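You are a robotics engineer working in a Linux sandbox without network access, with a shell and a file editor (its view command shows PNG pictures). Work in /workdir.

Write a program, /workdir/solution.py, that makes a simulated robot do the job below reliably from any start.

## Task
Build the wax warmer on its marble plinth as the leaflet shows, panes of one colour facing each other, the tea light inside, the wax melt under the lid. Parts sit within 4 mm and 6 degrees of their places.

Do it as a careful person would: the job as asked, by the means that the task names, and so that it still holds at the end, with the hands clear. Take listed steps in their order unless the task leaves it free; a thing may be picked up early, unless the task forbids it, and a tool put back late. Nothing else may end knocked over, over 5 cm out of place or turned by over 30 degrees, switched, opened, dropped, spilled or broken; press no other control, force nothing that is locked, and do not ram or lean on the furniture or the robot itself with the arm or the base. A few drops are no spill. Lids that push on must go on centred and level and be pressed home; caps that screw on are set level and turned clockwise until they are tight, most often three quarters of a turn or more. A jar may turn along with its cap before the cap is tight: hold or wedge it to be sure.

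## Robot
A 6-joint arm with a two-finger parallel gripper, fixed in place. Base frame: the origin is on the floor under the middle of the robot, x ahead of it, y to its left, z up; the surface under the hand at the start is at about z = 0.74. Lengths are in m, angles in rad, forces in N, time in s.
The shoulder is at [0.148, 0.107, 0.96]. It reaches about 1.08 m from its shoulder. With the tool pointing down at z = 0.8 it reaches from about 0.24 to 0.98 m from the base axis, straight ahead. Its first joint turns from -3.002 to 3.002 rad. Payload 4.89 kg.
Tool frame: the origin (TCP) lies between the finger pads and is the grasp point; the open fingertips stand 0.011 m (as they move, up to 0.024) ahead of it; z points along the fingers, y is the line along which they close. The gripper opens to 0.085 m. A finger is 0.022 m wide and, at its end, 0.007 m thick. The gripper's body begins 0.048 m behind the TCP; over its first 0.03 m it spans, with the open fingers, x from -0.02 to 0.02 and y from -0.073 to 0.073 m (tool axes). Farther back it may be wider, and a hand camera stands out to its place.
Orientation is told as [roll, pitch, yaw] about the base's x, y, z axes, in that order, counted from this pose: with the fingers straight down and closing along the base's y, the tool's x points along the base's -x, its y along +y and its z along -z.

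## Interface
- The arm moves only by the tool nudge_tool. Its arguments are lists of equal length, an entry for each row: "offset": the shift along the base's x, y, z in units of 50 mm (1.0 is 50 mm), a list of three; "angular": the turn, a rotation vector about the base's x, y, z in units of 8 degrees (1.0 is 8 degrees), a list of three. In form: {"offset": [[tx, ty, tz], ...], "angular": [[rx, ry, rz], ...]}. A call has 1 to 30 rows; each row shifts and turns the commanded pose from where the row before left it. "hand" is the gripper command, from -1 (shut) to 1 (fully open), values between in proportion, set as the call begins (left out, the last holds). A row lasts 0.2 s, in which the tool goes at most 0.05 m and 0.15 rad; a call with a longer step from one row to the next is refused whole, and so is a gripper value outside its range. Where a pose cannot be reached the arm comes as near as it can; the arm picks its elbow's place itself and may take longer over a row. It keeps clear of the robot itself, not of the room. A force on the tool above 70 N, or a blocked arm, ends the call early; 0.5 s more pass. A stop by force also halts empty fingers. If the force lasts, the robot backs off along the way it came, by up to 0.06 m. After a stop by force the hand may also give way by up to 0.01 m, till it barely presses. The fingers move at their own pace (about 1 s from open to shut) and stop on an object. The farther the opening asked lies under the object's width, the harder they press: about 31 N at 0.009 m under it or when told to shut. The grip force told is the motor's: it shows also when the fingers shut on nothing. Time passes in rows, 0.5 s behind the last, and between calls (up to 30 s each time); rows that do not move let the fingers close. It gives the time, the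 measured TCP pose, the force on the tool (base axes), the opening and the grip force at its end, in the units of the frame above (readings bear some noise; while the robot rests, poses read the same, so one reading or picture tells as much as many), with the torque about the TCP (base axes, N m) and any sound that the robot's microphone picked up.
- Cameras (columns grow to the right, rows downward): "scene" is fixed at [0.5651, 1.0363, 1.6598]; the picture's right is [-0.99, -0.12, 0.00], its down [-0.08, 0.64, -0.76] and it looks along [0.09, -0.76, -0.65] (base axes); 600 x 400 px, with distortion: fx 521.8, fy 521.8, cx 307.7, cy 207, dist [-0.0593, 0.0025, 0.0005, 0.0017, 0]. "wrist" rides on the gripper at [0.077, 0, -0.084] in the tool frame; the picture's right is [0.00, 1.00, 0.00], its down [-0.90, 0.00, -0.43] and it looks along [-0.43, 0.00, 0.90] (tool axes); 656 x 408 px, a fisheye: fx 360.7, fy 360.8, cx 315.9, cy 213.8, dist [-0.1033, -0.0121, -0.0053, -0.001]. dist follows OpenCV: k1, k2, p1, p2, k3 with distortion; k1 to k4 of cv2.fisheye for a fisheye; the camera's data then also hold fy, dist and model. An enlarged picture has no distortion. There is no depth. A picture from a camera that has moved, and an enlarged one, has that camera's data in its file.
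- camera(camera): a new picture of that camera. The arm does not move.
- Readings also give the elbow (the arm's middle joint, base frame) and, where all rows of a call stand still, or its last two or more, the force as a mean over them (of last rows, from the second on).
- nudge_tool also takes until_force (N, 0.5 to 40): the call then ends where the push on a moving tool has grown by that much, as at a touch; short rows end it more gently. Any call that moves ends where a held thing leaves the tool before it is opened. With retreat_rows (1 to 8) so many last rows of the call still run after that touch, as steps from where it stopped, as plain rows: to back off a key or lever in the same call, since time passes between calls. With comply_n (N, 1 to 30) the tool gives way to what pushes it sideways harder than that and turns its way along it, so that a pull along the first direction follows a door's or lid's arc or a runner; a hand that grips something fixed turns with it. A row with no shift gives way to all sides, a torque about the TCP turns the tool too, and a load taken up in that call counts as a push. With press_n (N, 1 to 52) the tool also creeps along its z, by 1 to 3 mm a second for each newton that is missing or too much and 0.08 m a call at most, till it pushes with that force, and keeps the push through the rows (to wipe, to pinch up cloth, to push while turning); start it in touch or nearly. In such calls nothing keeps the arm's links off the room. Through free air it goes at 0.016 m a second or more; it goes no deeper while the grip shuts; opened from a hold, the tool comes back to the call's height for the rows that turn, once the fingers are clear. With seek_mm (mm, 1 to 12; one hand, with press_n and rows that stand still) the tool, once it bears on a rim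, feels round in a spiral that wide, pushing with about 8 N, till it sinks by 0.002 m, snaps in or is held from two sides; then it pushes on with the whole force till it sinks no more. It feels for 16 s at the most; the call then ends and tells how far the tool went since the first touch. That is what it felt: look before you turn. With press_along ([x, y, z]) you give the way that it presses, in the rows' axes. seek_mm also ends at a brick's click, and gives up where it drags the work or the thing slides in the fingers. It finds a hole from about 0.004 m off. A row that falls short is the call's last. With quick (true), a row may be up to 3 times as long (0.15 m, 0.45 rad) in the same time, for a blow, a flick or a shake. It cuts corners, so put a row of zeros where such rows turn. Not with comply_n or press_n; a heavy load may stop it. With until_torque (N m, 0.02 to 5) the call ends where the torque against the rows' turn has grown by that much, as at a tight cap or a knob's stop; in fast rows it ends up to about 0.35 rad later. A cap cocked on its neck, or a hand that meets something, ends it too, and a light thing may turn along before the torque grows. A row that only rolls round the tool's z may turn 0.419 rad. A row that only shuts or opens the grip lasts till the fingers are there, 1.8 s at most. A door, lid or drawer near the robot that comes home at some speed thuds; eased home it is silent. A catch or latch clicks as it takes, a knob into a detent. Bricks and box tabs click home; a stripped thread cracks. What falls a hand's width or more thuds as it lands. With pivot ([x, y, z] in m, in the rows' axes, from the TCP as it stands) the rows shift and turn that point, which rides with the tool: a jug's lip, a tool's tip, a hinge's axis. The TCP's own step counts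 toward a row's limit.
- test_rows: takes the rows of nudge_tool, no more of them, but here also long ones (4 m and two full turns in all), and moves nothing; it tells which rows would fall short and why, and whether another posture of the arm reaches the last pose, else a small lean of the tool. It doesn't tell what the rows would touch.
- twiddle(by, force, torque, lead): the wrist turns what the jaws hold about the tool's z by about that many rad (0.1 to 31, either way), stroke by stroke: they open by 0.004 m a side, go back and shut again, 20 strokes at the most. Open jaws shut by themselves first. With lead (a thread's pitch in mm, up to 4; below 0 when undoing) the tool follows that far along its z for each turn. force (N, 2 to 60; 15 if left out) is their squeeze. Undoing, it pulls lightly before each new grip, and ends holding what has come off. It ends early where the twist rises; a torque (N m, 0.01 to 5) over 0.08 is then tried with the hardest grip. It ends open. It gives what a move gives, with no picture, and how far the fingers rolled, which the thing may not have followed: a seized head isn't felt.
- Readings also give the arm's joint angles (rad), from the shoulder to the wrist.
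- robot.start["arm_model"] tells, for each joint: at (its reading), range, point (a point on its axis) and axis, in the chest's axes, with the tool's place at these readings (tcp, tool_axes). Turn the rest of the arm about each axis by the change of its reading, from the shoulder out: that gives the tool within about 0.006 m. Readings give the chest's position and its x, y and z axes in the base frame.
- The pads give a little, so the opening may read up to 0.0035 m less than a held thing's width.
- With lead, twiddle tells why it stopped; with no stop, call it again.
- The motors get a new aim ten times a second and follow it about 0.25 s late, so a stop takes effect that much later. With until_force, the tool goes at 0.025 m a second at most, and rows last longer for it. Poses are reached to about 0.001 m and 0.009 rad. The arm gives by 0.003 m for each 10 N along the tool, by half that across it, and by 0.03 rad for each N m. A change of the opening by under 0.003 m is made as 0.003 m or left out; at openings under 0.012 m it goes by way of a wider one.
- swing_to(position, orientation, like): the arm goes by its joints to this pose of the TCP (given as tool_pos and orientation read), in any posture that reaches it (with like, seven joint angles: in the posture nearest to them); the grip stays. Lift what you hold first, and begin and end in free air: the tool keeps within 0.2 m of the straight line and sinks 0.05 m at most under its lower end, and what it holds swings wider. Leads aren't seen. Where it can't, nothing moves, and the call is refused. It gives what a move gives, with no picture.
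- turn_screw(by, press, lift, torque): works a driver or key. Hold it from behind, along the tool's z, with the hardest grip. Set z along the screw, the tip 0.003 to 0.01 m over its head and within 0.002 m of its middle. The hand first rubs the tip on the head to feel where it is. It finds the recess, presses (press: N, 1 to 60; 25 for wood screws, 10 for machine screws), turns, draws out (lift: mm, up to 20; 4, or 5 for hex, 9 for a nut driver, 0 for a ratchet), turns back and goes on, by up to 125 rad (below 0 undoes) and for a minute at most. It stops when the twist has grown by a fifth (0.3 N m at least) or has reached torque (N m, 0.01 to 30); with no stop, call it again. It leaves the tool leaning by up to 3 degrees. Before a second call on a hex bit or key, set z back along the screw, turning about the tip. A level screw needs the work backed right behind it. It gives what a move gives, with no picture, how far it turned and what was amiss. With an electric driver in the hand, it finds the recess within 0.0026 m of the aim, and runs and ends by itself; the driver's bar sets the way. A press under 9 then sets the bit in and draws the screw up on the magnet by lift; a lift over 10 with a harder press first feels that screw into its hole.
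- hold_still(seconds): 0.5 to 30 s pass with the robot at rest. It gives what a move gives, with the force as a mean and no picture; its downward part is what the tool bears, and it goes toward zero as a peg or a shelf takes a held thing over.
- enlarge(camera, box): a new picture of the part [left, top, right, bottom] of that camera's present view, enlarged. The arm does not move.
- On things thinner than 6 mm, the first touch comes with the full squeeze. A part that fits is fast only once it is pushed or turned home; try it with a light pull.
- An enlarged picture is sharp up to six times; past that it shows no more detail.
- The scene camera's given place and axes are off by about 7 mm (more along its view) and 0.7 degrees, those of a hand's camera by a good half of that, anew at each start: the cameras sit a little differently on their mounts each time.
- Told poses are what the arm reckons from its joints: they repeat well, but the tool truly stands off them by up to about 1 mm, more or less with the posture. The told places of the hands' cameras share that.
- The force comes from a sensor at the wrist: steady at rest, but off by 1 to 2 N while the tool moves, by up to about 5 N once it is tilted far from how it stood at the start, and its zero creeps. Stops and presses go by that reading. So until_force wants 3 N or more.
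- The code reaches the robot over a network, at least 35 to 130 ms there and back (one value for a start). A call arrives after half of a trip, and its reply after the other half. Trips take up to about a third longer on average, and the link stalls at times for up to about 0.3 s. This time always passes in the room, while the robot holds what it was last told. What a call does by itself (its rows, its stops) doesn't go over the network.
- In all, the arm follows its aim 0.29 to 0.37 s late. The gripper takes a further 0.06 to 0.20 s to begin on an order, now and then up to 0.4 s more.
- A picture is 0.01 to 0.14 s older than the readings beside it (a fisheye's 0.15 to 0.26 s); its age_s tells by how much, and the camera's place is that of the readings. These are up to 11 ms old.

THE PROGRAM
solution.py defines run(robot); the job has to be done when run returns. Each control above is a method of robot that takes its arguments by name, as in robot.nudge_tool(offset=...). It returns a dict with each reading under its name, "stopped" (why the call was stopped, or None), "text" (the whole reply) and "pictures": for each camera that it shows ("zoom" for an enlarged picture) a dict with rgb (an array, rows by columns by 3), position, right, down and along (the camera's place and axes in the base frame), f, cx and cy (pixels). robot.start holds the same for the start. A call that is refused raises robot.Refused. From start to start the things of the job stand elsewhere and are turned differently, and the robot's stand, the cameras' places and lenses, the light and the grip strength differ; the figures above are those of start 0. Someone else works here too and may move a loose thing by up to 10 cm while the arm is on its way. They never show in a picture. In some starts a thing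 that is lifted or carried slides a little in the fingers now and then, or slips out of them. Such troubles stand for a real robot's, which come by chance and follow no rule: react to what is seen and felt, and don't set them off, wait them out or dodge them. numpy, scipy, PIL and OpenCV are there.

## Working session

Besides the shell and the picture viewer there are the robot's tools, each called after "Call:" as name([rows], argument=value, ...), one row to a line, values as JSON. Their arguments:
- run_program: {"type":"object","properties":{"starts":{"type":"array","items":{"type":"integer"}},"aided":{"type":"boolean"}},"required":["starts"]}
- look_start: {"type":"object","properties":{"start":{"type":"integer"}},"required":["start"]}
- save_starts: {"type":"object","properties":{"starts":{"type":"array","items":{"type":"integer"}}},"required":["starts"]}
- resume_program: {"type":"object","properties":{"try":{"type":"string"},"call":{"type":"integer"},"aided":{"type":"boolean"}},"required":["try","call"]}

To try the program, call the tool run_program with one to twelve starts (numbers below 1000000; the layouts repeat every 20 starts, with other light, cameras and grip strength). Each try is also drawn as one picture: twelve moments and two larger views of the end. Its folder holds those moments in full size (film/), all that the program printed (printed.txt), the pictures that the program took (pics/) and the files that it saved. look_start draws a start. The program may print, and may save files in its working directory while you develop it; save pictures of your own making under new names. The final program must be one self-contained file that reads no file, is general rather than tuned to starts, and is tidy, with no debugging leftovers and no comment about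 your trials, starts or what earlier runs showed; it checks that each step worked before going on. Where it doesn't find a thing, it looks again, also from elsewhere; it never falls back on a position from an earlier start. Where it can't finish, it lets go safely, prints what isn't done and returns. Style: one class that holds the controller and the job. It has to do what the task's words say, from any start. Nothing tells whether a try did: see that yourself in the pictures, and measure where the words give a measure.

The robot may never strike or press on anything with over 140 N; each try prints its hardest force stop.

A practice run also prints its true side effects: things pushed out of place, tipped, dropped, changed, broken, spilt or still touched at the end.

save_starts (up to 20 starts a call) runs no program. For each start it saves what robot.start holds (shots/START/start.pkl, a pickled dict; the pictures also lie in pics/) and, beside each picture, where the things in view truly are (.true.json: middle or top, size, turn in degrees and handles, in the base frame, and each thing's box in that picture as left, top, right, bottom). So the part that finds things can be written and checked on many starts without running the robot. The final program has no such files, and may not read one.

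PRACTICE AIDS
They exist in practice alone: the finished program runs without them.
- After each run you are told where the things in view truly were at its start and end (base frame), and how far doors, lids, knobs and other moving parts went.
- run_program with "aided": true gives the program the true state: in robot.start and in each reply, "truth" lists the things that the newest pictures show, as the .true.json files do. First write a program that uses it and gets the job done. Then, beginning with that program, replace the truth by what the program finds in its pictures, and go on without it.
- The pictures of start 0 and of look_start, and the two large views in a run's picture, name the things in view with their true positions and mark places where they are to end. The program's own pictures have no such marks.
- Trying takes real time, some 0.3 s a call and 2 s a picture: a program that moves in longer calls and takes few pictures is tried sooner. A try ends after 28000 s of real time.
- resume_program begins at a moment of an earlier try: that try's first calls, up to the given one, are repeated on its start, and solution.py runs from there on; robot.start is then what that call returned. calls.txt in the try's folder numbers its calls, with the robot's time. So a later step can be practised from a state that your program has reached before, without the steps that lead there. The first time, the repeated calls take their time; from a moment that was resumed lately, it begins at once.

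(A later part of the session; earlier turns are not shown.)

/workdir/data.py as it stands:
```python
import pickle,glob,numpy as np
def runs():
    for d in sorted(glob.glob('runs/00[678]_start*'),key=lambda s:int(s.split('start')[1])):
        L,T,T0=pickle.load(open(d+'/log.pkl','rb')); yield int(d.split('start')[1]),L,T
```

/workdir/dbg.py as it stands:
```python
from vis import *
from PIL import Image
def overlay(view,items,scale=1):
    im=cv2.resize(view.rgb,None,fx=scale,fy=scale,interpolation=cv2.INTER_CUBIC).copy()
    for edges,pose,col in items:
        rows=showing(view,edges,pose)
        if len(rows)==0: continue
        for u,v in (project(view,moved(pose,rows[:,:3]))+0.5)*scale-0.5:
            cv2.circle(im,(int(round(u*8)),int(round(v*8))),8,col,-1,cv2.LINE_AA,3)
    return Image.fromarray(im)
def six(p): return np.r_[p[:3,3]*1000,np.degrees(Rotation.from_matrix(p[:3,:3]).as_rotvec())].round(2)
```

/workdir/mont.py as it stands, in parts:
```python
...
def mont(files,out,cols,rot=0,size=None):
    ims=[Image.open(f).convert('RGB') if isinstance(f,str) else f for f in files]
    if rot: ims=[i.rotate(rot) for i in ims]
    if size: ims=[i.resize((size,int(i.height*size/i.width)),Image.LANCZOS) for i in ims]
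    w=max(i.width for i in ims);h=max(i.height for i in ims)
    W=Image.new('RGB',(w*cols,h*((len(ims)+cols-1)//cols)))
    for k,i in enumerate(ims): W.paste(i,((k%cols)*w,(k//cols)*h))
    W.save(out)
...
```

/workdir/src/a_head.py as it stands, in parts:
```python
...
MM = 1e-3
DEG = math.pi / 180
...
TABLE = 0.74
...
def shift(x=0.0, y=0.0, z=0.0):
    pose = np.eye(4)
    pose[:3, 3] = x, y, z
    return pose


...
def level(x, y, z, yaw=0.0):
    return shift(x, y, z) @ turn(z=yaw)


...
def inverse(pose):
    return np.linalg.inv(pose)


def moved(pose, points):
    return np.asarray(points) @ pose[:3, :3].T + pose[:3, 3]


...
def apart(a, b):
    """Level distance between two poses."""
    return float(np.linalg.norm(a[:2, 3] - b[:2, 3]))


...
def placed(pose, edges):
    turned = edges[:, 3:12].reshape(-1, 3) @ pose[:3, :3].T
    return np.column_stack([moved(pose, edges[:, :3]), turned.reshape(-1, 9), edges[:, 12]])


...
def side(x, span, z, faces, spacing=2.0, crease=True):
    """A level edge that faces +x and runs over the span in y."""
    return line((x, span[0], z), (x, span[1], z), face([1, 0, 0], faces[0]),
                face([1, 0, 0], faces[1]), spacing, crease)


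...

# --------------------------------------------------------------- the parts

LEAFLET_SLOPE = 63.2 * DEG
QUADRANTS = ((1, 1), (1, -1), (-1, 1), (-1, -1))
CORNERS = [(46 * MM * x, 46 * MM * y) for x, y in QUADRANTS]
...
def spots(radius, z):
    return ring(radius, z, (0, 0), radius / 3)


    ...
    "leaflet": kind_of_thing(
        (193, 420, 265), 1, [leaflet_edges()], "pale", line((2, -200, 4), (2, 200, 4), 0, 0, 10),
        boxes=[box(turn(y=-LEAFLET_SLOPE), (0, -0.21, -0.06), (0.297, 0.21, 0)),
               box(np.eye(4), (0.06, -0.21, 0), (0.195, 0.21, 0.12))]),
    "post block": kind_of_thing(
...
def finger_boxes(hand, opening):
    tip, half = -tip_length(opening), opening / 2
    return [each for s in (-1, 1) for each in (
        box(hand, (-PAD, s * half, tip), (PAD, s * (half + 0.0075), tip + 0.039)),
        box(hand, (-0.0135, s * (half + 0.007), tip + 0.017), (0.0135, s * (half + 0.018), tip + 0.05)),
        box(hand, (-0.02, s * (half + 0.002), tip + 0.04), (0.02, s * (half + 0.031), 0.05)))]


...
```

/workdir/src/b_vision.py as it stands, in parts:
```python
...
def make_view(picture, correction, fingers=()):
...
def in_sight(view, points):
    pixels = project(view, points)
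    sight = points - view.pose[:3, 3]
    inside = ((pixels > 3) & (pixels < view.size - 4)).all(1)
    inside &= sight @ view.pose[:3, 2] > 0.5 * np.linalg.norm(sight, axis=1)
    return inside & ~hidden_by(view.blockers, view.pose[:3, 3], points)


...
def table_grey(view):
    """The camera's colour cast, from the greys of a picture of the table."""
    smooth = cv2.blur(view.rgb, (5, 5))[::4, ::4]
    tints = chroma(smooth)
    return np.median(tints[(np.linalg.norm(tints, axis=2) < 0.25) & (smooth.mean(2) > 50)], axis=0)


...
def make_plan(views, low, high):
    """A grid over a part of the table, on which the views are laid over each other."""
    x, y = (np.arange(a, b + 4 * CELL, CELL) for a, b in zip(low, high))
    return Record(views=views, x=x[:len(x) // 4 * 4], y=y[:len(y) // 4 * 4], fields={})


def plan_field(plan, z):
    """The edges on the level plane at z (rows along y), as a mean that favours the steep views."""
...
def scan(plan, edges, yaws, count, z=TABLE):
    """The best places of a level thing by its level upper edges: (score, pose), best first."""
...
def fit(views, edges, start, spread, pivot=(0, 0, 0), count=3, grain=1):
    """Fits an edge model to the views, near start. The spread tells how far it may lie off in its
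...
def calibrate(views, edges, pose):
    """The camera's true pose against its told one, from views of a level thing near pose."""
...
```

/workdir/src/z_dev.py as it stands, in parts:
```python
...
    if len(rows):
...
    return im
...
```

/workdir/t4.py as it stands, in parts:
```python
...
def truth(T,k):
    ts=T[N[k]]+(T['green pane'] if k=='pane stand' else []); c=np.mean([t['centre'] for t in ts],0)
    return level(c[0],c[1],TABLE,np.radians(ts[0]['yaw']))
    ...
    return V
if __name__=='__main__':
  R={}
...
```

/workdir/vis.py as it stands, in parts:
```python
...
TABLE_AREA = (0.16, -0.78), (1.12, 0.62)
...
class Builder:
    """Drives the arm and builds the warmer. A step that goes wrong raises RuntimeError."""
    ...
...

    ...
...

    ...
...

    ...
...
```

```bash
        self.in_hand = np.eye(4)
        self.read(robot.start)
        self.aim = self.hand
        self.correction = np.eye(4)
        self.grey = np.zeros(2)
        self.surveys = 0
        self.lens = make_view(robot.start["pictures"]["wrist"], self.correction)
        self.mount = inverse(self.hand) @ self.lens.told

        self.plinth, self.leaflet = new_thing("plinth"), new_thing("leaflet")
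        self.block, self.stand = new_thing("post block"), new_thing("pane stand")
        self.posts = [new_thing("post", self.block, place) for place in BLOCK_HOLES]
        self.panes = [new_thing("pane", self.stand, place) for place in STAND_SLOTS]
        self.loose = [new_thing(name) for name in
                      ("top frame", "candle cup", "tea light", "wax melt", "melting dish", "lid")]
        self.things = [self.plinth, self.leaflet, self.block, self.stand] + self.loose + self.posts + self.panes

    # ---- moving

    def read(self, reply):
        self.reply = reply
        self.opening = reply["opening"]
        self.hand = shift(*reply["tool_pos"])
        self.hand[:3, :3] = Rotation.from_euler("xyz", reply["orientation"]).as_matrix()
        if self.held:
            self.held.pose = self.hand @ self.in_hand

    def send(self, steps, rest=0, **options):
        """Runs the hand through the steps, a row for each. Tells whether it was stopped on the way."""
        steps = list(steps) + [steps[-1] if steps else self.aim] * rest
        for first in range(0, len(steps), 30):
            poses = [self.aim] + steps[first:first + 30]
            pairs = list(zip(poses, poses[1:]))
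            offsets = [(b[:3, 3] - a[:3, 3]) / 0.05 for a, b in pairs]
            turns = [Rotation.from_matrix(b[:3, :3] @ a[:3, :3].T).as_rotvec() / (8 * DEG) for a, b in pairs]
            self.read(self.robot.nudge_tool(offset=np.array(offsets).tolist(), angular=np.array(turns).tolist(),
                                            **options))
            self.aim = poses[-1]
            off = inverse(self.aim) @ self.hand
            if self.reply["stopped"] or np.linalg.norm(off[:3, 3]) > 3 * MM or tilt_of(off) > 1.5 * DEG:
                self.aim = self.hand
            self.check_hold()
            if self.reply["stopped"]:
                return True
        return False

    def check_hold(self):
        if self.held and self.opening < max(self.held.kind.width - 6 * MM, 1.2 * MM):
            lost, self.held = self.held, None
            lost.found = False
            raise RuntimeError(f"the {lost.name} has left the fingers")

    def glide(self, *goals, stride=40 * MM, rest=0):
        """A free move through the goals, with a pause at each corner."""
        steps = []
        for start, goal in zip((self.aim,) + goals, goals):
            if not np.allclose(start, goal, atol=1e-5):
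                steps += steps[-1:] + between(start, goal, stride, 0.13)
        if self.send(steps, rest):
            raise RuntimeError(f"the arm was {self.reply['stopped']}")

    def feel(self, goal, force, stride=2 * MM):
        """A slow move that ends at a touch. Tells whether it did."""
        return self.send(between(self.aim, goal, stride, 0.02), until_force=force)

    def set_opening(self, opening):
        self.send([], rest=4, hand=float(np.clip(2 * opening / 0.085 - 1, -1, 1)))

    def settle(self, goal, point):
        """Brings the hand to the goal so exactly that a point of it is right. The arm ignores the
        smallest steps, so each correction comes with a short hop."""
        self.glide(goal, stride=10 * MM, rest=1)
        for _ in range(4):
            miss = moved(goal, point) - moved(self.hand, point)
            error = Rotation.from_matrix(goal[:3, :3] @ self.hand[:3, :3].T).as_rotvec()
            if np.linalg.norm(miss[:2]) < 0.25 * MM and abs(miss[2]) < MM and np.linalg.norm(error) < 0.3 * DEG:
                break
            self.aim = self.hand
            self.glide(shift(z=5 * MM) @ goal, goal, rest=1)
        self.aim = goal

    # ---- keeping clear

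    def obstacles(self, *ignored):
        return [each for thing in self.things if thing.found and thing is not self.held
                and not any(thing is other for other in ignored) for each in body(thing)]

    def moving_points(self, opening, part=None, in_hand=None):
        points = hand_points(opening)
        return np.vstack([points, box_points(body(part, in_hand), 10 * MM)]) if part else points

    @staticmethod
    def room_at(hand, points, boxes):
        """The reach to spare at a pose, and the gap between all that moves and the boxes."""
        spare, arm = arm_at(hand)
        near = [each for each in boxes if apart(each[0], hand) < 0.5]
        return spare, distance_to(near, np.vstack([moved(hand, points), arm])).min()

    def travel(self, goal, rest=2):
        """Goes to the goal along the lowest clear way: up, across and down."""
        start, boxes = self.aim, self.obstacles() + [box(shift(z=TABLE), (-0.2, -1, -0.05), (1.3, 1, 0))]
        points = self.moving_points(self.opening, self.held, self.in_hand)
        ends = [(end[:3, 3], self.room_at(end, points, boxes)[1]) for end in (start, goal)]

        def shortfall(way, enough):
            worst = 0.0
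            for a, b in zip(way, way[1:]):
                for pose in between(a, b, 20 * MM, 0.15):
                    wanted = min([22 * MM] + [gap + 0.3 * np.linalg.norm(pose[:3, 3] - end) for end, gap in ends])
                    spare, gap = self.room_at(pose, points, boxes)
                    worst = max(worst, wanted - gap - 2 * MM, -3 * spare)
                    if worst > enough:
                        return worst
            return worst

        ways = [[start, goal]]
        options = itertools.product(np.arange(0, 0.31, 0.025), (0, 0.06, 0.12, 0.2))
        for rise, pull in sorted(options, key=lambda option: option[0] + 0.8 * option[1]):
            first, last = (shift(z=max(start[2, 3], goal[2, 3]) + rise - end[2, 3]) @ end for end in (start, goal))
            ways.append([start, within_reach(first), within_reach(first, pull), within_reach(last, pull),
                         within_reach(last), goal])
        best, least = None, 15 * MM
        for way in ways:
            lack = shortfall(way, least)
            if lack < least:
                best, least = way, lack
            if least <= 0:
                break
        if best is None:
            raise RuntimeError("there is no clear way for the arm")
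        self.glide(*best[1:], rest=rest)

    def awkwardness(self, poses, points, boxes):
        """A cost for working at these poses; infinite where the hand cannot be."""
        if abs(yaw_of(poses[0])) > 135 * DEG or tilt_of(poses[0]) > 70 * DEG:
            return math.inf
        if min(arm_at(pose)[0] for pose in poses) < 3 * MM:
            return math.inf
        spare, gap = np.min([self.room_at(pose, points, boxes) for pose in poses], axis=0)
        if gap < 1.5 * MM or moved(poses[0], points)[:, 2].min() < TABLE + MM:
            return math.inf
        return (3 * max(0, 1 - gap / (15 * MM)) ** 2 + max(0, 1 - spare / (25 * MM)) ** 2
                + tilt_of(poses[0]) / (16 * DEG) + 0.3 * (yaw_of(poses[0]) / QUARTER) ** 2)

    # ---- seeing

    def picture(self, points=None):
        """A view of the hand camera, enlarged to the points if there are any."""
        fingers = finger_boxes(self.hand, self.opening)
        if points is not None:
            self.lens.pose = self.hand @ self.mount @ self.correction
            pixels = np.clip(project(self.lens, points), (110, 0), self.lens.size - (110, 1))
            low, high = pixels.min(0), pixels.max(0)
            half = np.clip((high - low).max() / 2 + 8, 55, self.lens.size[1] / 2 - 1)
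            middle = np.clip((low + high) / 2, half, self.lens.size - 1 - half)
            frame = [int(value) for value in np.concatenate([middle - half, middle + half])]
            return make_view(self.robot.enlarge(camera="wrist", box=frame)["pictures"]["zoom"],
                             self.correction, fingers)
        return make_view(self.robot.camera(camera="wrist")["pictures"]["wrist"], self.correction, fingers)

    def close_up(self, *things):
        return self.picture(box_points([each for thing in things for each in body(thing)], 30 * MM))

    def contents(self, thing):
        """All that stands in the thing or on it."""
        inner = [other for other in self.things if other.host is thing]
        return inner + [each for other in inner for each in self.contents(other)]

    def relocate(self, thing, pose):
        change = pose @ inverse(thing.pose)
        for each in [thing] + self.contents(thing):
            each.pose, each.found = change @ each.pose, True

    def unblock(self, views, *things):
        """Lets everything but these things stand in the way of the views."""
        boxes = self.obstacles(*things)
        if self.held and not any(thing is self.held for thing in things):
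            boxes += body(self.held)
        for view in views:
            view.blockers = view.fingers + boxes

    def measure(self, views, thing, spread, start=None):
        """Fits a thing to the views near where it is thought to be. Gives its pose, or None."""
        self.unblock(views, thing)
        pivot = (0, 0, thing.kind.tip_height if thing is self.held else 0)
        result = fit(views, thing.kind.edges, thing.pose if start is None else start, spread, pivot)
        return result.pose if result.quality > 0.5 and result.points >= 25 else None

    def tint(self, views, thing, pose):
        """How much of the thing shows its colour, and which colour that is."""
        shares = [(colour_share(views, moved(pose, thing.kind.patch), colour, self.grey), colour)
                  for colour in thing.kind.colours]
        return max((0.5 if share is None else share, colour) for share, colour in shares)

    def survey(self):
        """Pictures of the whole table; each survey takes them from other places."""
        dx, dy = ((0, 0), (-0.05, 0.1), (0.04, -0.1))[self.surveys % 3]
        self.surveys += 1
        places = SURVEY_PLACES if self.hand[1, 3] > -0.07 else SURVEY_PLACES[::-1]
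        self.glide(within_reach(shift(z=max(0, SURVEY_HEIGHT - self.aim[2, 3])) @ self.aim))
        views = []
        for x, y in places:
            self.glide(level(x + dx, y + dy, SURVEY_HEIGHT), stride=45 * MM, rest=2)
            views.append(self.picture())
        self.grey = np.median([table_grey(view) for view in views], axis=0)
        return views

    def seek(self, plan, thing):
        """Looks for a level thing and its contents on the plan of the table."""
        group = [(each, inverse(thing.pose) @ each.pose) for each in [thing] + self.contents(thing)]
        edges = np.vstack([placed(place, each.kind.coarse) for each, place in group])
        if thing is self.leaflet:
            edges, yaws = placed(np.eye(4), edges[edges[:, 2] < MM]), np.arange(-24, 25, 1.5) * DEG
            edges[:, 6:9] = 0, 0, 1
        else:
            yaws = np.arange(0, 360 / thing.kind.sides, 3) * DEG if thing.kind.sides else [0.0]
        self.unblock(plan.views, *(each for each, _ in group))
        best, best_merit = None, 0.15
        for score, pose in scan(plan, edges, yaws, 8):
            if distance_to(self.obstacles(*(each for each, _ in group)), moved(pose, [[0, 0, 5 * MM]]))[0] < 8 * MM:
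                continue
            if thing is self.leaflet:
                result = fit(plan.views, thing.kind.edges, pose, (10, 50, 0, 0, 0, 2), count=1, grain=3)
                score, pose = result.quality, result.pose
            shares = [self.tint(plan.views, each, pose @ place)[0] for each, place in group]
            merit = score * min(1, shares[0] / 0.6) * min(1, np.mean(shares[1:] or [1]) / 0.6)
            if merit > best_merit:
                best, best_merit = pose, merit
        if best is not None:
            self.relocate(thing, best)

    def find(self, things, views=None):
        """Finds the things on the table, looking from elsewhere while one is missing."""
        for thing in things:
            for each in [thing] + self.contents(thing):
                each.found = False
        for _ in range(3):
            views = views or self.survey()
            for view in views:
                view.pose = view.told @ self.correction
            self.unblock(views, *(thing for thing in self.things if thing is not self.leaflet))
            plan = make_plan(views, *TABLE_AREA)
            for thing in things:
                if not thing.found:
                    self.seek(plan, thing)
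            missing = [thing.name for thing in things if not thing.found]
            if not missing:
                return views
            views = None
        raise RuntimeError(f"cannot find the {' or the '.join(missing)}")

    def calibrate_camera(self):
        """Looks at the plinth from several sides to learn how the camera sits on the hand."""
        views = []
        for forward, height, yaw in ((0, 0.98, 0), (0, 0.92, 1.5), (0.04, 0.92, 0.75), (-0.04, 0.92, 0),
                                     (0.04, 0.92, -0.75), (0, 0.92, -1.5)):
            pose = level(*self.plinth.pose[:2, 3], height, yaw) @ shift(forward)
            self.glide(within_reach(pose), rest=2)
            views.append(self.close_up(self.plinth))
        result = calibrate(views, self.plinth.kind.edges, self.plinth.pose)
        if result is None or result.miss > 1.2:
            return False
        self.correction = result.correction
        self.relocate(self.plinth, result.pose)
        return True

    def get_bearings(self):
        self.set_opening(0.085)
        for _ in range(3):
            views = self.find([self.plinth, self.leaflet])
            if self.calibrate_camera():
                break
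        else:
            raise RuntimeError("cannot measure the plinth")
        views = self.find([self.leaflet, self.block, self.stand] + self.loose, views)
        self.unblock(views, *self.panes)
        orange = {id(pane): colour_share(views, moved(pane.pose, pane.kind.patch), "orange", self.grey) or 0
                  for pane in self.panes}
        self.panes.sort(key=lambda pane: -orange[id(pane)])
        for pane, colour in zip(self.panes, ("orange", "orange", "green", "green")):
            pane.colour, pane.name = colour, f"{colour} pane"

    # ---- handling

    def steps(self):
        """The leaflet's steps: the part, what it goes into, its place there, and how deep it goes in."""
        frame, cup, light, melt, dish, lid = self.loose
        plan = [(cup, self.plinth, shift(z=22 * MM), 6), (light, cup, shift(z=14.5 * MM), 8.5)]
        plan += [(post, self.plinth, shift(*corner, 8 * MM), 20) for post, corner in zip(self.posts, CORNERS)]
        plan += [(pane, self.plinth, turn(z=k * QUARTER) @ shift(0, 46 * MM, 28 * MM), 104)
                 for pane, k in zip(self.panes, (0, 2, 1, 3))]
        plan += [(frame, self.plinth, shift(z=116 * MM), 16), (dish, frame, shift(z=6 * MM), 8),
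                 (melt, dish, shift(z=11.5 * MM), 14.5), (lid, dish, shift(z=19.5 * MM), 6.5)]
        return [Record(part=part, host=host, place=place, depth=depth * MM) for part, host, place, depth in plan]

    @staticmethod
    def gap_for(part):
        """How far the fingers open to go round a part."""
        return min(part.kind.width + (14 if part.kind.sides else 18) * MM, 0.085)

    @staticmethod
    def hover_for(part, grasp):
        """The pose, back along the fingers, from which the camera looks at a part."""
        return grasp @ shift(z=part.kind.size[2] - part.kind.tip_height + 25 * MM)

    def choose_spin(self, step, in_hand):
        """The best of the alike turns of a part in its seat, as (cost, spin)."""
        part, seat = step.part, step.host.pose @ step.place
        points = hand_points(part.kind.width + 8 * MM)
        boxes = self.obstacles(part, step.host)
        options = []
        for spin in spins(part.kind):
            hand = seat @ spin @ inverse(in_hand)
            options.append((self.awkwardness([hand, shift(z=step.depth + 8 * MM) @ hand], points, boxes), spin))
        return min(options, key=lambda option: option[0])

    def choose_grip(self, step):
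        """The hand's pose in the part's frame that suits both taking it and putting it in."""
        part = step.part
        points, boxes = hand_points(self.gap_for(part)), self.obstacles(part)
        best, least = None, math.inf
        for lean in LEANS:
            grip = grip_pose(part.kind, lean)
            if abs(lean) / (8 * DEG) > least:
                break
            putting = self.choose_spin(step, inverse(grip))[0]
            for spin in spins(part.kind) if putting < least else []:
                grasp = part.pose @ spin @ grip
                cost = putting + self.awkwardness([grasp, self.hover_for(part, grasp), shift(z=25 * MM) @ grasp],
                                                  points, boxes)
                if cost < least:
                    best, least = (spin, grip), cost
        if best is None:
            raise RuntimeError(f"the hand cannot get at the {part.name}")
        part.pose = part.pose @ best[0]
        return best[1]

    def spot(self, part):
        """Measures a part from where the hand hovers. Tells whether it is there."""
        view = self.close_up(part)
        if part.host in (self.block, self.stand):
            rack = self.measure([view], part.host, (8, 8, 0, 0, 0, 4))
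            if rack is None:
                return False
            self.relocate(part.host, rack)
            pose = self.measure([view], part, (2, 2, 0, 2, 2, 3))
        else:
            pose = self.measure([view], part, (10, 10, 0, 0, 0, 5 if part.kind.sides else 0))
        if pose is None or self.tint([view], part, pose)[0] < 0.25:
            return False
        self.relocate(part, pose)
        return True

    def take(self, step):
        part = step.part
        for _ in range(5):
            if not part.found:
                self.find([part.host or part])
            grip = self.choose_grip(step)
            self.travel(self.hover_for(part, part.pose @ grip))
            self.set_opening(self.gap_for(part))
            expected = part.pose
            if not self.spot(part):
                part.found = False
            elif apart(middle_of(part), middle_of(part, expected)) < 8 * MM:
                break
        else:
            raise RuntimeError(f"cannot get a close look at the {part.name}")
        if part.host:
            part.pose = level(*part.pose[:3, 3], yaw_of(part.pose))
        grasp = part.pose @ grip
        self.glide(self.hover_for(part, grasp))
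        if self.feel(grasp, 5, stride=4 * MM):
            self.glide(self.hover_for(part, grasp))
            raise RuntimeError(f"the fingers met something on the way to the {part.name}")
        self.settle(grasp, STILL)
        self.set_opening(max(part.kind.width - 12 * MM, 0))
        if abs(self.opening - part.kind.width) > (4 * MM if part.kind.width > 5 * MM else 1.6 * MM):
            self.set_opening(self.gap_for(part))
            self.glide(self.hover_for(part, grasp))
            raise RuntimeError(f"the fingers did not close on the {part.name}")
        self.held, self.in_hand = part, inverse(self.hand) @ part.pose
        self.in_hand[1, 3] = -part.kind.offset
        lift = 12 * MM + (part.host.kind.size[2] - 8 * MM if part.host else 10 * MM)
        part.host = None
        self.glide(within_reach(shift(z=lift) @ self.aim), stride=8 * MM)

    def measure_hold(self, view):
        """Measures how the part sits in the fingers, where it may have slid."""
        part = self.held
        long = part.kind.size[2] > 50 * MM
        pose = self.measure([view], part, (4, 1, 4, 1, 4, 1 if part.kind.sides else 0))
        change = None if pose is None else inverse(part.pose) @ pose
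        if change is None or np.abs(change[:3, 3]).max() > 2 * MM or tilt_of(change) > 2.5 * DEG:
            wide = self.measure([view], part, (12, 1, 12, 1, 15, 1 if part.kind.sides else 0))
            pose = pose if wide is None else wide
        else:
            pose = self.measure([view], part, (2, 1, 0, 1 if part.kind.sides else 0, 1.5 if long else 0,
                                               1 if part.kind.sides else 0))
        if pose is None:
            return False
        self.in_hand, part.pose = inverse(self.hand) @ pose, pose
        return True

    def measure_site(self, view, step):
        """Measures what the part goes into."""
        host = step.host
        posts = [post for post in self.posts if post.fitted] if step.depth > 15 * MM and self.panes[0].fitted \
            or step.part in self.panes else []
        edges = np.vstack([host.kind.edges] + [placed(inverse(host.pose) @ post.pose, post.kind.edges)
                                               for post in posts if host is self.plinth])
        self.unblock([view], host, *posts)
        result = fit([view], edges, host.pose, (4, 4, 0, 0, 0, 1.5 if host.kind.sides else 0))
        if result.quality < 0.45 or result.points < 25:
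            return False
        self.relocate(host, result.pose)
        return True

    def put(self, step):
        part = step.part
        spin = self.choose_spin(step, self.in_hand)[1]

        def hand_at(height, sideways=0.0):
            return shift(z=height) @ step.host.pose @ step.place @ spin @ shift(y=sideways) @ inverse(self.in_hand)

        for attempt in range(4):
            ahead = 0 if part.kind.sides else 25 * MM
            self.travel(within_reach(hand_at(step.depth + 14 * MM) @ shift(ahead)))
            seat = step.host.pose @ step.place @ spin
            view = self.picture(np.vstack([box_points(body(part), 30 * MM),
                                           moved(seat, spots(0.035, 0)[:, :3] * 1000 + [0, 0, step.depth])]))
            if not self.measure_hold(view):
                raise RuntimeError(f"cannot see the {part.name} in the fingers")
            if not self.measure_site(view, step):
                self.find([self.plinth])
                continue
            self.glide(hand_at(step.depth + 8 * MM))
            self.settle(hand_at(step.depth + 2.5 * MM), self.in_hand[:3, 3])
            touched = False
            if part in self.panes:
                entered = step.depth - 10 * MM
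                touched = self.feel(hand_at(entered), 4)
                if not touched:
                    self.glide(*(hand_at(entered, side * MM) for side in (1.8, -1.8, 0)), stride=2 * MM)
                    touched = self.feel(hand_at(8 * MM), 5, stride=4 * MM)
            if not touched:
                self.feel(hand_at(-3 * MM), 4, stride=1.5 * MM)
            height = part.pose[2, 3] - (step.host.pose @ step.place)[2, 3]
            if height < max(2.5 * MM, step.depth - 6 * MM if not part.kind.sides else 0):
                break
            self.glide(shift(z=step.depth + 8 * MM - height) @ self.aim, stride=6 * MM)
        else:
            raise RuntimeError(f"the {part.name} does not go in")
        self.held, part.host = None, step.host
        part.pose = step.host.pose @ step.place @ spin
        self.set_opening(part.kind.width + 9 * MM)
        self.glide(self.hover_for(part, self.aim), stride=8 * MM, rest=2)

    def is_seated(self, step):
        part = step.part
        view = self.close_up(part)
        pose = self.measure([view], part, (3, 3, 4, 4, 4, 4 if part.kind.sides else 0))
        if pose is None:
            return False
        off = middle_of(part, pose)[:3, 3] - middle_of(part)[:3, 3]
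        return np.linalg.norm(off) < 3 * MM and tilt_of(pose) < 4.5 * DEG

    def install(self, step):
        self.take(step)
        self.put(step)
        step.part.fitted = True
        if not self.is_seated(step):
            print("NOT SEATED", step.part.name)

    def work(self):
        self.get_bearings()
        for step in self.steps():
            self.install(step)
        self.glide(within_reach(shift(z=0.08) @ self.aim, 0.12))


def run(robot):
    Builder(robot).work()
E
cat > src/z_dev.py <<'E'


# ======== development only
import pickle, time, traceback
from PIL import Image
LOG = []; SHOTS = []; B = [None]
def six(p): return np.r_[p[:3,3]*1000,np.degrees(Rotation.from_matrix(p[:3,:3]).as_rotvec())].round(1).tolist()
def note(*a): LOG.append('%6.1f '%B[0].reply['time']+' '.join(str(x) for x in a))
def overlay(view,edges,pose,col=(0,255,255)):
    im=view.rgb.copy(); rows=showing(view,edges,pose)
    if len(rows):
        for u,v in project(view,moved(pose,rows[:,:3])): cv2.circle(im,(int(round(u*8)),int(round(v*8))),7,col,-1,cv2.LINE_AA,3)
    return im
_fit=fit
def fit(views,edges,start,spread,*a,**k):
    r=_fit(views,edges,start,spread,*a,**k)
    n=len(SHOTS); SHOTS.append(0)
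    note('  fit#%d'%n,len(edges),list(spread),'d',six(inverse(start)@r.pose),'q %.2f n %d'%(r.quality,r.points))
    Image.fromarray(overlay(views[0],edges,r.pose)).save('fit%03d.jpg'%n,quality=88)
    return r
def _wrap(name,after=None):
    f=getattr(Builder,name)
    def g(self,*a,**k):
        lab=[getattr(x,'name',None) or getattr(getattr(x,'part',None),'name',None) for x in a]
        if not after: note(name,*[l for l in lab if l])
        t=time.process_time()
        try: r=f(self,*a,**k)
        except RuntimeError as e:
            note(name,'RAISES',e); raise
        if after: note(' ',name,*[l for l in lab if l],after(self,a,r),'cpu %.1f'%(time.process_time()-t))
        return r
    setattr(Builder,name,g)
for _n in ('install','take','put','find','survey'): _wrap(_n)
_wrap('seek',lambda s,a,r:(a[1].found,six(a[1].pose)))
_wrap('calibrate_camera',lambda s,a,r:(r,six(s.correction),six(s.plinth.pose)))
_wrap('settle',lambda s,a,r:six(inverse(a[0]@shift(*a[1]))@s.hand@shift(*a[1])))
_wrap('feel',lambda s,a,r:(r,'left',six(inverse(a[0])@s.hand)[:3],'F',s.reply['wrist_force'],s.reply['moment']))
_wrap('travel',lambda s,a,r:six(s.hand))
_wrap('set_opening',lambda s,a,r:(round(a[0],4),s.opening,s.reply['grip_force']))
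_wrap('is_seated',lambda s,a,r:r)
_wrap('spot',lambda s,a,r:(r,six(a[0].pose)))
_wrap('measure_hold',lambda s,a,r:(r,six(s.in_hand)))
_read=Builder.read
def read(self,reply):
    _read(self,reply); B[0]=self
    if reply['stopped'] and 'force' not in reply['stopped']: note('STOP',reply['stopped'],six(self.hand))
    if 'hud' in reply['text'] or 'ound' in reply['text']: note('SOUND',[l for l in reply['text'].split('\n') if 'hud' in l or 'ound' in l])
Builder.read=read
_run=run
def run(robot):
    try: _run(robot)
    except Exception:
        LOG.append(traceback.format_exc()); print(traceback.format_exc()[-600:])
    open('log.txt','w').write('\n'.join(LOG)+'\n')
E
python - <<'E'
s=open('/workdir/src/b_vision.py').read()
s=s.replace("def rough_fits(views, edges, start, spread, pivot, count):","def rough_fits(views, edges, start, spread, pivot, count, grain):")
s=s.replace("def scores(twists, grain):","def scores(twists, detail):").replace("math.log2(grain / pixel_size","math.log2(grain * detail / pixel_size")
s=s.replace("for scale, grain in ((0.15","for scale, detail in ((0.15").replace("reshape(-1, 6), grain)","reshape(-1, 6), detail)")
s=s.replace("pivot=(0, 0, 0), count=3):","pivot=(0, 0, 0), count=3, grain=1):").replace("start, spread, pivot, count):\n        for reach","start, spread, pivot, count, grain):\n        for reach")
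s=s.replace("max(reach / size, 2))","max(grain * reach / size, 2))").replace("0.3 * reach / size","0.3 * grain * reach / size").replace("agreement(views, edges, pose_at(six))","agreement(views, edges, pose_at(six), grain * 0.3 * MM)").replace("within=0.3 * MM","within")
open('/workdir/src/b_vision.py','w').write(s)
E
cat > build.sh <<'E'
#!/bin/bash
cd /workdir; cat src/a_head.py src/b_vision.py src/c_job.py > vis.py
if [ "$1" = final ]; then cp vis.py solution.py; else cat vis.py src/z_dev.py $1 > solution.py; fi
python -c "import solution"
E
chmod +x build.sh; ./build.sh
```

```text
(no output)
```

```bash
cd /workdir; cat > t9.py <<'E'
from dbg import *
from data import runs
from t4 import truth,N
import pickle,time,sys
FLIP=np.diag([-1.,1,-1,1])
class Fake:
    def __init__(s,start): s.start=start
def hand_of(l):
    t=shift(*l['tp']); t[:3,:3]=l['tR']; return t@FLIP
def builder(s,L,T,cal=True):
    b=Builder(Fake(pickle.load(open(f'shots/{s%20}/start.pkl','rb'))))
    V=[make_view(l,np.eye(4),finger_boxes(hand_of(l),0.085)) for l in L if l['tag']=='survey']
    b.grey=np.median([table_grey(v) for v in V],0); b.survey=lambda: V
    return b,V
if __name__=='__main__':
  for s,L,T in runs():
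    t0=time.time(); b,V=builder(s,L,T)
    try:
        b.find([b.plinth,b.leaflet],V)
        lf=T['leaflet'][0]; tp=level(*lf['centre'][:2],TABLE,np.radians(lf['yaw']+90))@shift(-0.0965)
        out=[six(inverse(tp)@b.leaflet.pose)[[0,1,5]].round().tolist()]
        C=[make_view(l,np.eye(4),finger_boxes(hand_of(l),0.085)) for l in L if 'plinth' in l['tag']]+[v for v in V if in_sight(v,moved(b.plinth.pose,spots(60,28)[:,:3])).mean()>0.9]
        c=calibrate(C,b.plinth.kind.edges,b.plinth.pose)
        if c: b.correction=c.correction; b.relocate(b.plinth,c.pose)
        out.append(bool(c))
        b.find([b.leaflet,b.block,b.stand]+b.loose,V)
    except RuntimeError as e: out.append(e)
    print(s,out,[round(apart(t.pose,truth(T,t.name))*1000) for t in b.things if t.name in N],round(time.time()-t0,1),flush=True)
E
python t9.py
```

```text
Traceback (most recent call last):
  File "/workdir/t9.py", line 20, in <module>
    lf=T['leaflet'][0]; tp=level(*lf['centre'][:2],TABLE,np.radians(lf['yaw']+90))@shift(-0.0965)
       ~^^^^^^^^^^^
KeyError: 'leaflet'
```

```bash
cd /workdir; python - <<'E'
s=open('t9.py').read()
s=s.replace("""lf=T['leaflet'][0]; tp=level(*lf['centre'][:2],TABLE,np.radians(lf['yaw']+90))@shift(-0.0965)
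        out=[six(inverse(tp)@b.leaflet.pose)[[0,1,5]].round().tolist()]""","""out=[six(b.leaflet.pose)[[0,1,5]].round().tolist()]
        if 'leaflet' in T:
            lf=T['leaflet'][0]; tp=level(*lf['centre'][:2],TABLE,np.radians(lf['yaw']+90))@shift(-0.0965)
            out+=[six(inverse(tp)@b.leaflet.pose)[[0,1,5]].round().tolist()]""").replace("b,V=builder(s,L,T)\n","b,V=builder(s,L,T); out=[]\n")
open('t9.py','w').write(s)
E
python t9.py
```

```text
20 [[414.0, 446.0, -0.0], True] [7, 6, 6, 7, 8, 6, 8, 9, 6] 22.7
21 [[366.0, 346.0, 0.0], [-609.0, 437.0, -1.0], True] [10, 305, 8, 10, 13, 10, 11, 588, 9] 21.0
22 [[360.0, -332.0, -0.0], [-575.0, -122.0, -11.0], True] [2, 3, 2, 1, 1, 1, 1, 1, 1] 19.8
23 [[747.0, -2.0, -3.0], [-4.0, 2.0, -0.0], True] [71, 71, 71, 72, 72, 72, 71, 72, 72] 20.5
24 [[902.0, -78.0, 0.0], [-6.0, -6.0, -2.0], True, RuntimeError('cannot find the pane stand')] [1, 2, 526, 1, 1, 0, 0, 3, 2] 27.2
25 [[358.0, -421.0, -0.0], [-569.0, -418.0, 9.0], True, RuntimeError('cannot find the wax melt')] [3, 3, 4, 4, 2, 4, 773, 3, 5] 21.7
26 [[913.0, -32.0, 6.0], [5.0, -3.0, -0.0], True] [3, 3, 4, 3, 4, 4, 4, 6, 4] 22.5
27 [[903.0, 62.0, -15.0], True, RuntimeError('cannot find the lid')] [1, 2, 2, 1, 4, 2, 0, 2, 503] 22.5
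28 [[414.0, -335.0, -0.0], True, RuntimeError('cannot find the lid')] [143, 141, 143, 144, 267, 143, 143, 1018, 824] 25.9
29 [[314.0, 351.0, 0.0], True] [2, 1, 2, 2, 2, 1, 3, 5, 3] 20.1
30 [[313.0, 352.0, -0.0], [-620.0, 380.0, 4.0], True, RuntimeError('cannot find the candle cup or the lid')] [454, 453, 454, 455, 892, 128, 453, 638, 820] 23.7
31 [[361.0, -38.0, 0.0], [-595.0, 53.0, -1.0], True] [5, 5, 5, 5, 4, 5, 4, 8, 6] 19.9
32 [[362.0, 398.0, -0.0], [-657.0, 386.0, 6.0], True] [4, 5, 6, 5, 6, 6, 4, 6, 4] 19.5
33 [[313.0, 343.0, 0.0], [-608.0, 378.0, 0.0], True] [5, 5, 6, 5, 4, 6, 5, 4, 744] 19.5
34 [[358.0, 360.0, 0.0], [-625.0, 400.0, 4.0], True] [3, 2, 3, 4, 3, 2, 3, 6, 3] 19.9
35 [[416.0, -422.0, 1.0], True] [7, 5, 6, 277, 8, 8, 8, 7, 7] 21.6
36 [[361.0, -409.0, -0.0], [-558.0, -175.0, -0.0], True] [2, 1, 3, 1, 1, 1, 491, 2, 3] 20.9
37 [[360.0, 396.0, 0.0], [-673.0, 371.0, 6.0], True, RuntimeError('cannot find the lid')] [4, 5, 3, 4, 2, 4, 4, 2, 605] 21.8
38 [[264.0, -501.0, 0.0], [-579.0, -522.0, 1.0], True] [4, 5, 4, 4, 4, 5, 4, 7, 3] 19.1
39 [[827.0, -90.0, -4.0], True] [91, 92, 93, 91, 91, 91, 92, 89, 92] 21.6
```

```bash
cd /workdir; cat > t10.py <<'E'
from t9 import *
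for s,L,T in runs():
    if s not in (20,21,22,28,30,38): continue
    b,V=builder(s,L,T)
    plan=make_plan(V,*TABLE_AREA); th=b.leaflet
    edges=th.kind.edges; edges=edges[edges[:,2]<MM].copy(); edges[:,6:9]=0,0,1
    print(s,T.get('leaflet',[{}])[0].get('centre'))
    for sc,pose in scan(plan,edges,np.arange(-24,25,1.5)*DEG,8):
        r=fit(V,th.kind.edges,pose,(10,50,0,0,0,2),count=1,grain=3)
        print('   %.2f'%sc,six(pose)[[0,1,5]],six(r.pose)[[0,1,5]],'%.2f'%r.quality,r.points,b.tint(V,th,r.pose))
    if s==30:
        from mont import mont
        lf=T['leaflet'][0]; tp=level(*lf['centre'][:2],TABLE,np.radians(lf['yaw']+90))@shift(-0.0965)
        f=plan_field(plan,0.74); im=np.dstack([f[...,0],f[...,1],-f[...,0]]).clip(0,1)*255
        mont([overlay(v,[(th.kind.edges,tp,(0,255,255))]) for v in (V[1],V[2],V[5])]+[Image.fromarray(im.astype(np.uint8)).transpose(Image.TRANSPOSE)],'pics/m1.png',2)
E
python t10.py
```

```text
20 None
   0.90 [408. 298.   0.] [413.48 359.18  -0.5 ] 0.25 387 (0.8962264150943396, 'pale')
   0.90 [408. 272.   0.] [413.2  326.54  -0.53] 0.23 401 (0.9, 'pale')
   0.90 [408. 232.   0.] [412.56 239.7   -0.52] 0.22 438 (0.9067796610169492, 'pale')
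   0.88 [410.  94.   0.] [411.52 114.35  -0.46] 0.22 543 (0.8561643835616438, 'pale')
   0.88 [408. 156.   0.] [412.17 195.19  -0.48] 0.20 479 (0.890625, 'pale')
   0.88 [410.  390.   -1.5] [ 4.1416e+02  4.4642e+02 -4.0000e-01] 0.29 360 (0.8846153846153846, 'pale')
   0.87 [408. 408.   0.] [ 4.1412e+02  4.4413e+02 -4.1000e-01] 0.28 360 (0.8857142857142857, 'pale')
   0.87 [410.  362.   -1.5] [413.88 405.68  -0.43] 0.25 375 (0.8942307692307693, 'pale')
21 [1.079, -0.078, 0.873]
   0.94 [368. 240.   0.] [3.6685e+02 2.2481e+02 3.4000e-01] 0.32 362 (1.0, 'pale')
   0.93 [368.  76.   0.] [3.6755e+02 1.2279e+02 2.8000e-01] 0.28 416 (1.0, 'pale')
   0.91 [368. 356.   0.] [366.15 346.41   0.4 ] 0.37 315 (1.0, 'pale')
   0.91 [370. 294.   0.] [3.6608e+02 3.5181e+02 3.5000e-01] 0.36 311 (1.0, 'pale')
   0.89 [ 370. -230.    0.] [ 369.26 -207.28    0.4 ] 0.30 420 (0.9913793103448276, 'pale')
   0.88 [ 370. -292.    0.] [ 369.4  -220.81    0.44] 0.30 416 (0.9912280701754386, 'pale')
   0.88 [ 370. -268.    0.] [ 369.3  -207.46    0.41] 0.31 419 (0.9913793103448276, 'pale')
   0.88 [ 370. -340.    0.] [ 3.6988e+02 -2.9747e+02  3.0000e-01] 0.31 388 (0.9905660377358491, 'pale')
22 [0.996, -0.084, 0.873]
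   0.94 [364. 278.   0.] [3.6330e+02 3.3262e+02 2.8000e-01] 0.25 322 (1.0, 'pale')
   0.94 [364.  94.   0.] [363.7  159.82  -0.72] 0.22 390 (0.9732142857142857, 'pale')
   0.92 [366. 400.   0.] [364.17 461.34   0.48] 0.32 263 (1.0, 'pale')
   0.92 [366. 360.   0.] [ 3.6544e+02  3.1883e+02 -3.4000e-01] 0.25 337 (1.0, 'pale')
   0.92 [362. -62.   0.] [362.27   4.55  -0.46] 0.24 390 (0.9666666666666667, 'pale')
   0.89 [ 362. -178.    0.] [ 361.44 -107.79   -0.46] 0.29 375 (0.9666666666666667, 'pale')
   0.89 [ 362. -298.    0.] [ 3.6027e+02 -3.3183e+02 -1.6000e-01] 0.38 342 (0.9900990099009901, 'pale')
   0.89 [ 362. -272.    0.] [ 3.6075e+02 -2.0456e+02 -2.8000e-01] 0.31 406 (0.9385964912280702, 'pale')
28 None
   0.91 [410. 224.   0.] [ 4.1496e+02  2.8980e+02 -1.5000e-01] 0.33 409 (0.9298245614035088, 'pale')
   0.90 [410. 198.   0.] [ 4.1480e+02  2.1203e+02 -1.6000e-01] 0.31 455 (0.9354838709677419, 'pale')
   0.89 [410.  50.   0.] [ 4.1453e+02  4.6410e+01 -4.0000e-02] 0.35 544 (0.9415584415584416, 'pale')
   0.89 [410.  66.   0.] [ 4.1457e+02  8.3270e+01 -1.0000e-02] 0.34 541 (0.9527027027027027, 'pale')
   0.89 [410.  26.   0.] [ 4.1463e+02  8.4340e+01 -5.0000e-02] 0.35 541 (0.9527027027027027, 'pale')
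   0.89 [410. 100.   0.] [ 4.1457e+02  8.3240e+01 -2.0000e-02] 0.35 541 (0.9527027027027027, 'pale')
   0.89 [412.  298.   -1.5] [ 4.1498e+02  3.0617e+02 -1.7000e-01] 0.30 400 (0.9196428571428571, 'pale')
   0.87 [ 408. -358.    0.] [ 4.1404e+02 -3.3501e+02 -6.0000e-02] 0.36 465 (1.0, 'pale')
30 [1.001, -0.077, 0.873]
   0.94 [314. 354.   0.] [ 3.1301e+02  3.5186e+02 -1.3000e-01] 0.44 287 (1.0, 'pale')
   0.94 [314. 296.   0.] [ 3.1277e+02  2.5579e+02 -2.0000e-01] 0.42 332 (1.0, 'pale')
   0.93 [ 312. -192.    0.] [ 3.1165e+02 -1.8552e+02 -1.9000e-01] 0.36 394 (0.9826086956521739, 'pale')
   0.93 [312. 164.   0.] [ 3.1266e+02  1.9440e+02 -2.4000e-01] 0.37 361 (0.9805825242718447, 'pale')
   0.93 [ 312. -316.    0.] [ 3.1133e+02 -3.2273e+02 -4.0000e-02] 0.33 345 (1.0, 'pale')
   0.93 [312.  44.   0.] [ 3.1237e+02  9.7190e+01 -1.2000e-01] 0.39 395 (0.9642857142857143, 'pale')
   0.93 [312.  84.   0.] [ 3.1237e+02  9.7200e+01 -1.3000e-01] 0.39 395 (0.9642857142857143, 'pale')
   0.92 [ 312. -120.    0.] [ 3.1171e+02 -1.6666e+02 -1.9000e-01] 0.35 400 (0.9829059829059829, 'pale')
38 [0.949, 0.009, 0.873]
   0.93 [262. 268.   0.] [ 2.6274e+02  2.2129e+02 -1.3000e-01] 0.29 349 (0.9473684210526315, 'pale')
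   0.93 [ 264. -280.    0.] [ 2.6373e+02 -3.3393e+02  2.2000e-01] 0.34 350 (0.9693877551020408, 'pale')
   0.92 [ 264. -264.    0.] [ 2.6342e+02 -2.5686e+02  1.4000e-01] 0.30 372 (0.9056603773584906, 'pale')
   0.92 [ 264. -304.    0.] [ 2.6373e+02 -3.3395e+02  2.2000e-01] 0.34 350 (0.9693877551020408, 'pale')
   0.92 [262. 368.   0.] [ 2.6238e+02  3.1601e+02 -1.0000e-01] 0.32 300 (1.0, 'pale')
   0.92 [262. 336.   0.] [ 2.6245e+02  3.1604e+02 -1.1000e-01] 0.30 300 (1.0, 'pale')
   0.92 [ 264. -346.    0.] [ 2.6372e+02 -3.3392e+02  2.2000e-01] 0.34 350 (0.9693877551020408, 'pale')
   0.92 [ 264. -434.    0.] [ 2.6438e+02 -5.0146e+02  2.8000e-01] 0.42 271 (1.0, 'pale')
```

View /workdir/pics/m1.png

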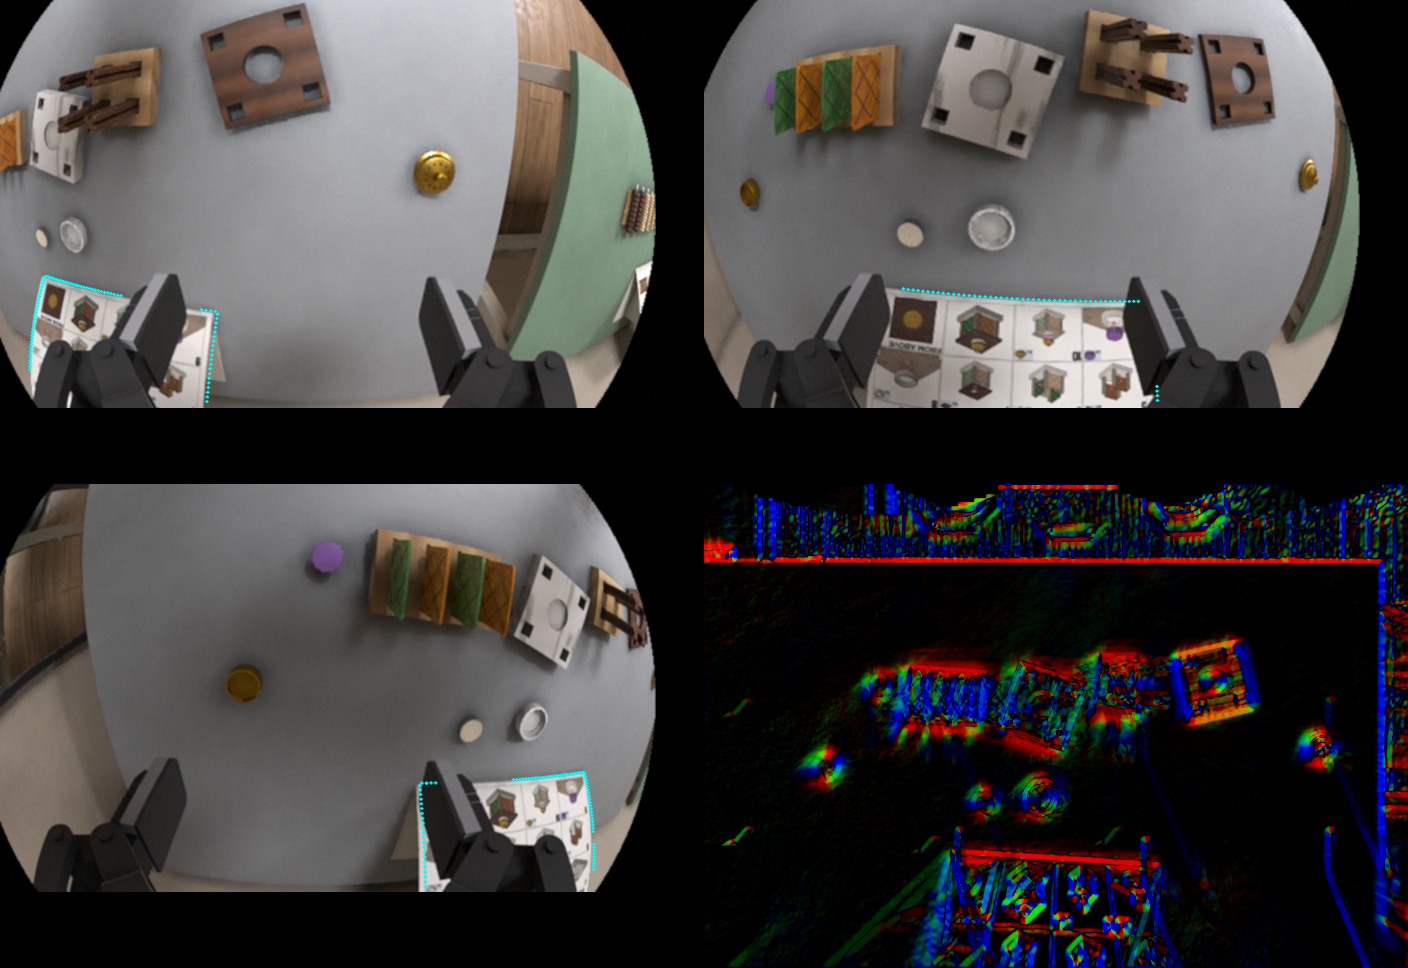

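```bash
cd /workdir; python - <<'E'
s=open('src/a_head.py').read()
s=s.replace('''

# --------------------------------------------------------------- the parts
''','''

def leaflet_foot():
    """The sheet's foot. Rows that run across it beyond its ends count against longer edges."""
    foot = side(0, (-330, 330), 0, (0, 90), 4.0)
    foot[np.abs(foot[:, 1]) > 0.21, 3:6] = 1, 0, 0
    return foot


# --------------------------------------------------------------- the parts
''')
s=s.replace('''0, 0, 10),
        boxes=''','''0, 0, 10),
        coarse=leaflet_foot(),
        boxes=''')
open('src/a_head.py','w').write(s)
s=open('src/c_job.py').read()
s=s.replace('''            edges, yaws = placed(np.eye(4), edges[edges[:, 2] < MM]), np.arange(-24, 25, 1.5) * DEG
            edges[:, 6:9] = 0, 0, 1
''','''            yaws = np.arange(-24, 25, 1.5) * DEG
''')
s=s.replace('''        return make_view(self.robot.camera(camera="wrist")["pictures"]["wrist"], self.correction, fingers)''','''        fingers = [(middle, half + 4 * MM) for middle, half in fingers]
        return make_view(self.robot.camera(camera="wrist")["pictures"]["wrist"], self.correction, fingers)''')
s=s.replace("score, pose = result.quality, result.pose","score, pose = 1.5 * score * result.quality, result.pose")
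open('src/c_job.py','w').write(s)
s=open('t9.py').read()
s=s.replace("V=[make_view(l,np.eye(4),finger_boxes(hand_of(l),0.085))","V=[make_view(l,np.eye(4),[(m,h+.004) for m,h in finger_boxes(hand_of(l),0.085)])")
s=s.replace("""if c: b.correction=c.correction; b.relocate(b.plinth,c.pose)""","""if c:
            d=truth(T,'plinth')[:3,3]-c.pose[:3,3]; b.correction=shift(*(d@V[0].told[:3,:3]))@c.correction; b.relocate(b.plinth,truth(T,'plinth'))""")
open('t9.py','w').write(s)
E
./build.sh; python t9.py
```

```text
20 [[967.0, -45.0, -20.0], True] [0, 3, 3, 1, 1, 0, 1, 4, 0] 22.1
21 [[366.0, 391.0, 0.0], [-608.0, 481.0, -1.0], True] [0, 2, 4, 1, 1, 1, 2, 1, 2] 20.7
22 [[911.0, -101.0, 12.0], [10.0, -0.0, 1.0], True] [0, 1, 2, 1, 1, 1, 1, 3, 1] 20.4
23 [[747.0, -2.0, -3.0], [-5.0, 2.0, -0.0], True] [0, 2, 1, 0, 2, 1, 1, 4, 2] 19.7
24 [[901.0, -79.0, 1.0], [-6.0, -7.0, -1.0], True] [0, 2, 1, 1, 1, 0, 0, 3, 2] 18.4
25 [[992.0, -106.0, -8.0], [8.0, -8.0, 1.0], True] [0, 2, 1, 1, 0, 1, 3, 3, 2] 18.8
26 [[913.0, -31.0, 6.0], [5.0, -2.0, -0.0], True] [0, 3, 1, 3, 1, 2, 4, 1, 2] 21.8
27 [[903.0, 62.0, -15.0], True] [0, 2, 1, 1, 2, 1, 2, 1, 3] 18.5
28 [[1024.0, -111.0, 8.0], True] [0, 1, 2, 0, 1, 1, 1, 2, 0] 20.6
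29 [[935.0, -85.0, 1.0], True] [0, 1, 1, 1, 1, 1, 0, 3, 3] 19.4
30 [[906.0, -78.0, -4.0], [2.0, -8.0, 0.0], True] [0, 2, 1, 1, 2, 0, 1, 2, 2] 19.4
31 [[361.0, -457.0, 0.0], [-602.0, -366.0, -1.0], False, RuntimeError('cannot find the pane stand')] [3, 4, 609, 2, 3, 3, 4, 5, 1] 25.8
32 [[973.0, -61.0, -6.0], [-1.0, -7.0, 0.0], True] [0, 2, 2, 2, 0, 2, 1, 3, 1] 19.3
33 [[927.0, -36.0, -0.0], [6.0, -1.0, -0.0], True] [0, 1, 1, 1, 2, 0, 1, 1, 1] 19.4
34 [[955.0, -83.0, -4.0], [1.0, -0.0, 0.0], True] [0, 1, 1, 1, 1, 1, 1, 3, 1] 19.4
35 [[1037.0, -42.0, 9.0], True] [0, 2, 3, 0, 3, 0, 1, 3, 1] 20.2
36 [[915.0, -234.0, -0.0], [-5.0, 0.0, -0.0], True] [0, 1, 2, 1, 1, 3, 3, 3, 1] 19.6
37 [[990.0, -44.0, -6.0], [0.0, 0.0, -0.0], True] [0, 1, 2, 1, 2, 1, 1, 2, 1] 18.2
38 [[856.0, 9.0, -1.0], [3.0, -2.0, 0.0], True] [0, 1, 1, 2, 0, 2, 1, 3, 1] 19.1
39 [[827.0, -90.0, -4.0], True] [0, 1, 1, 1, 2, 1, 1, 2, 2] 19.3
```

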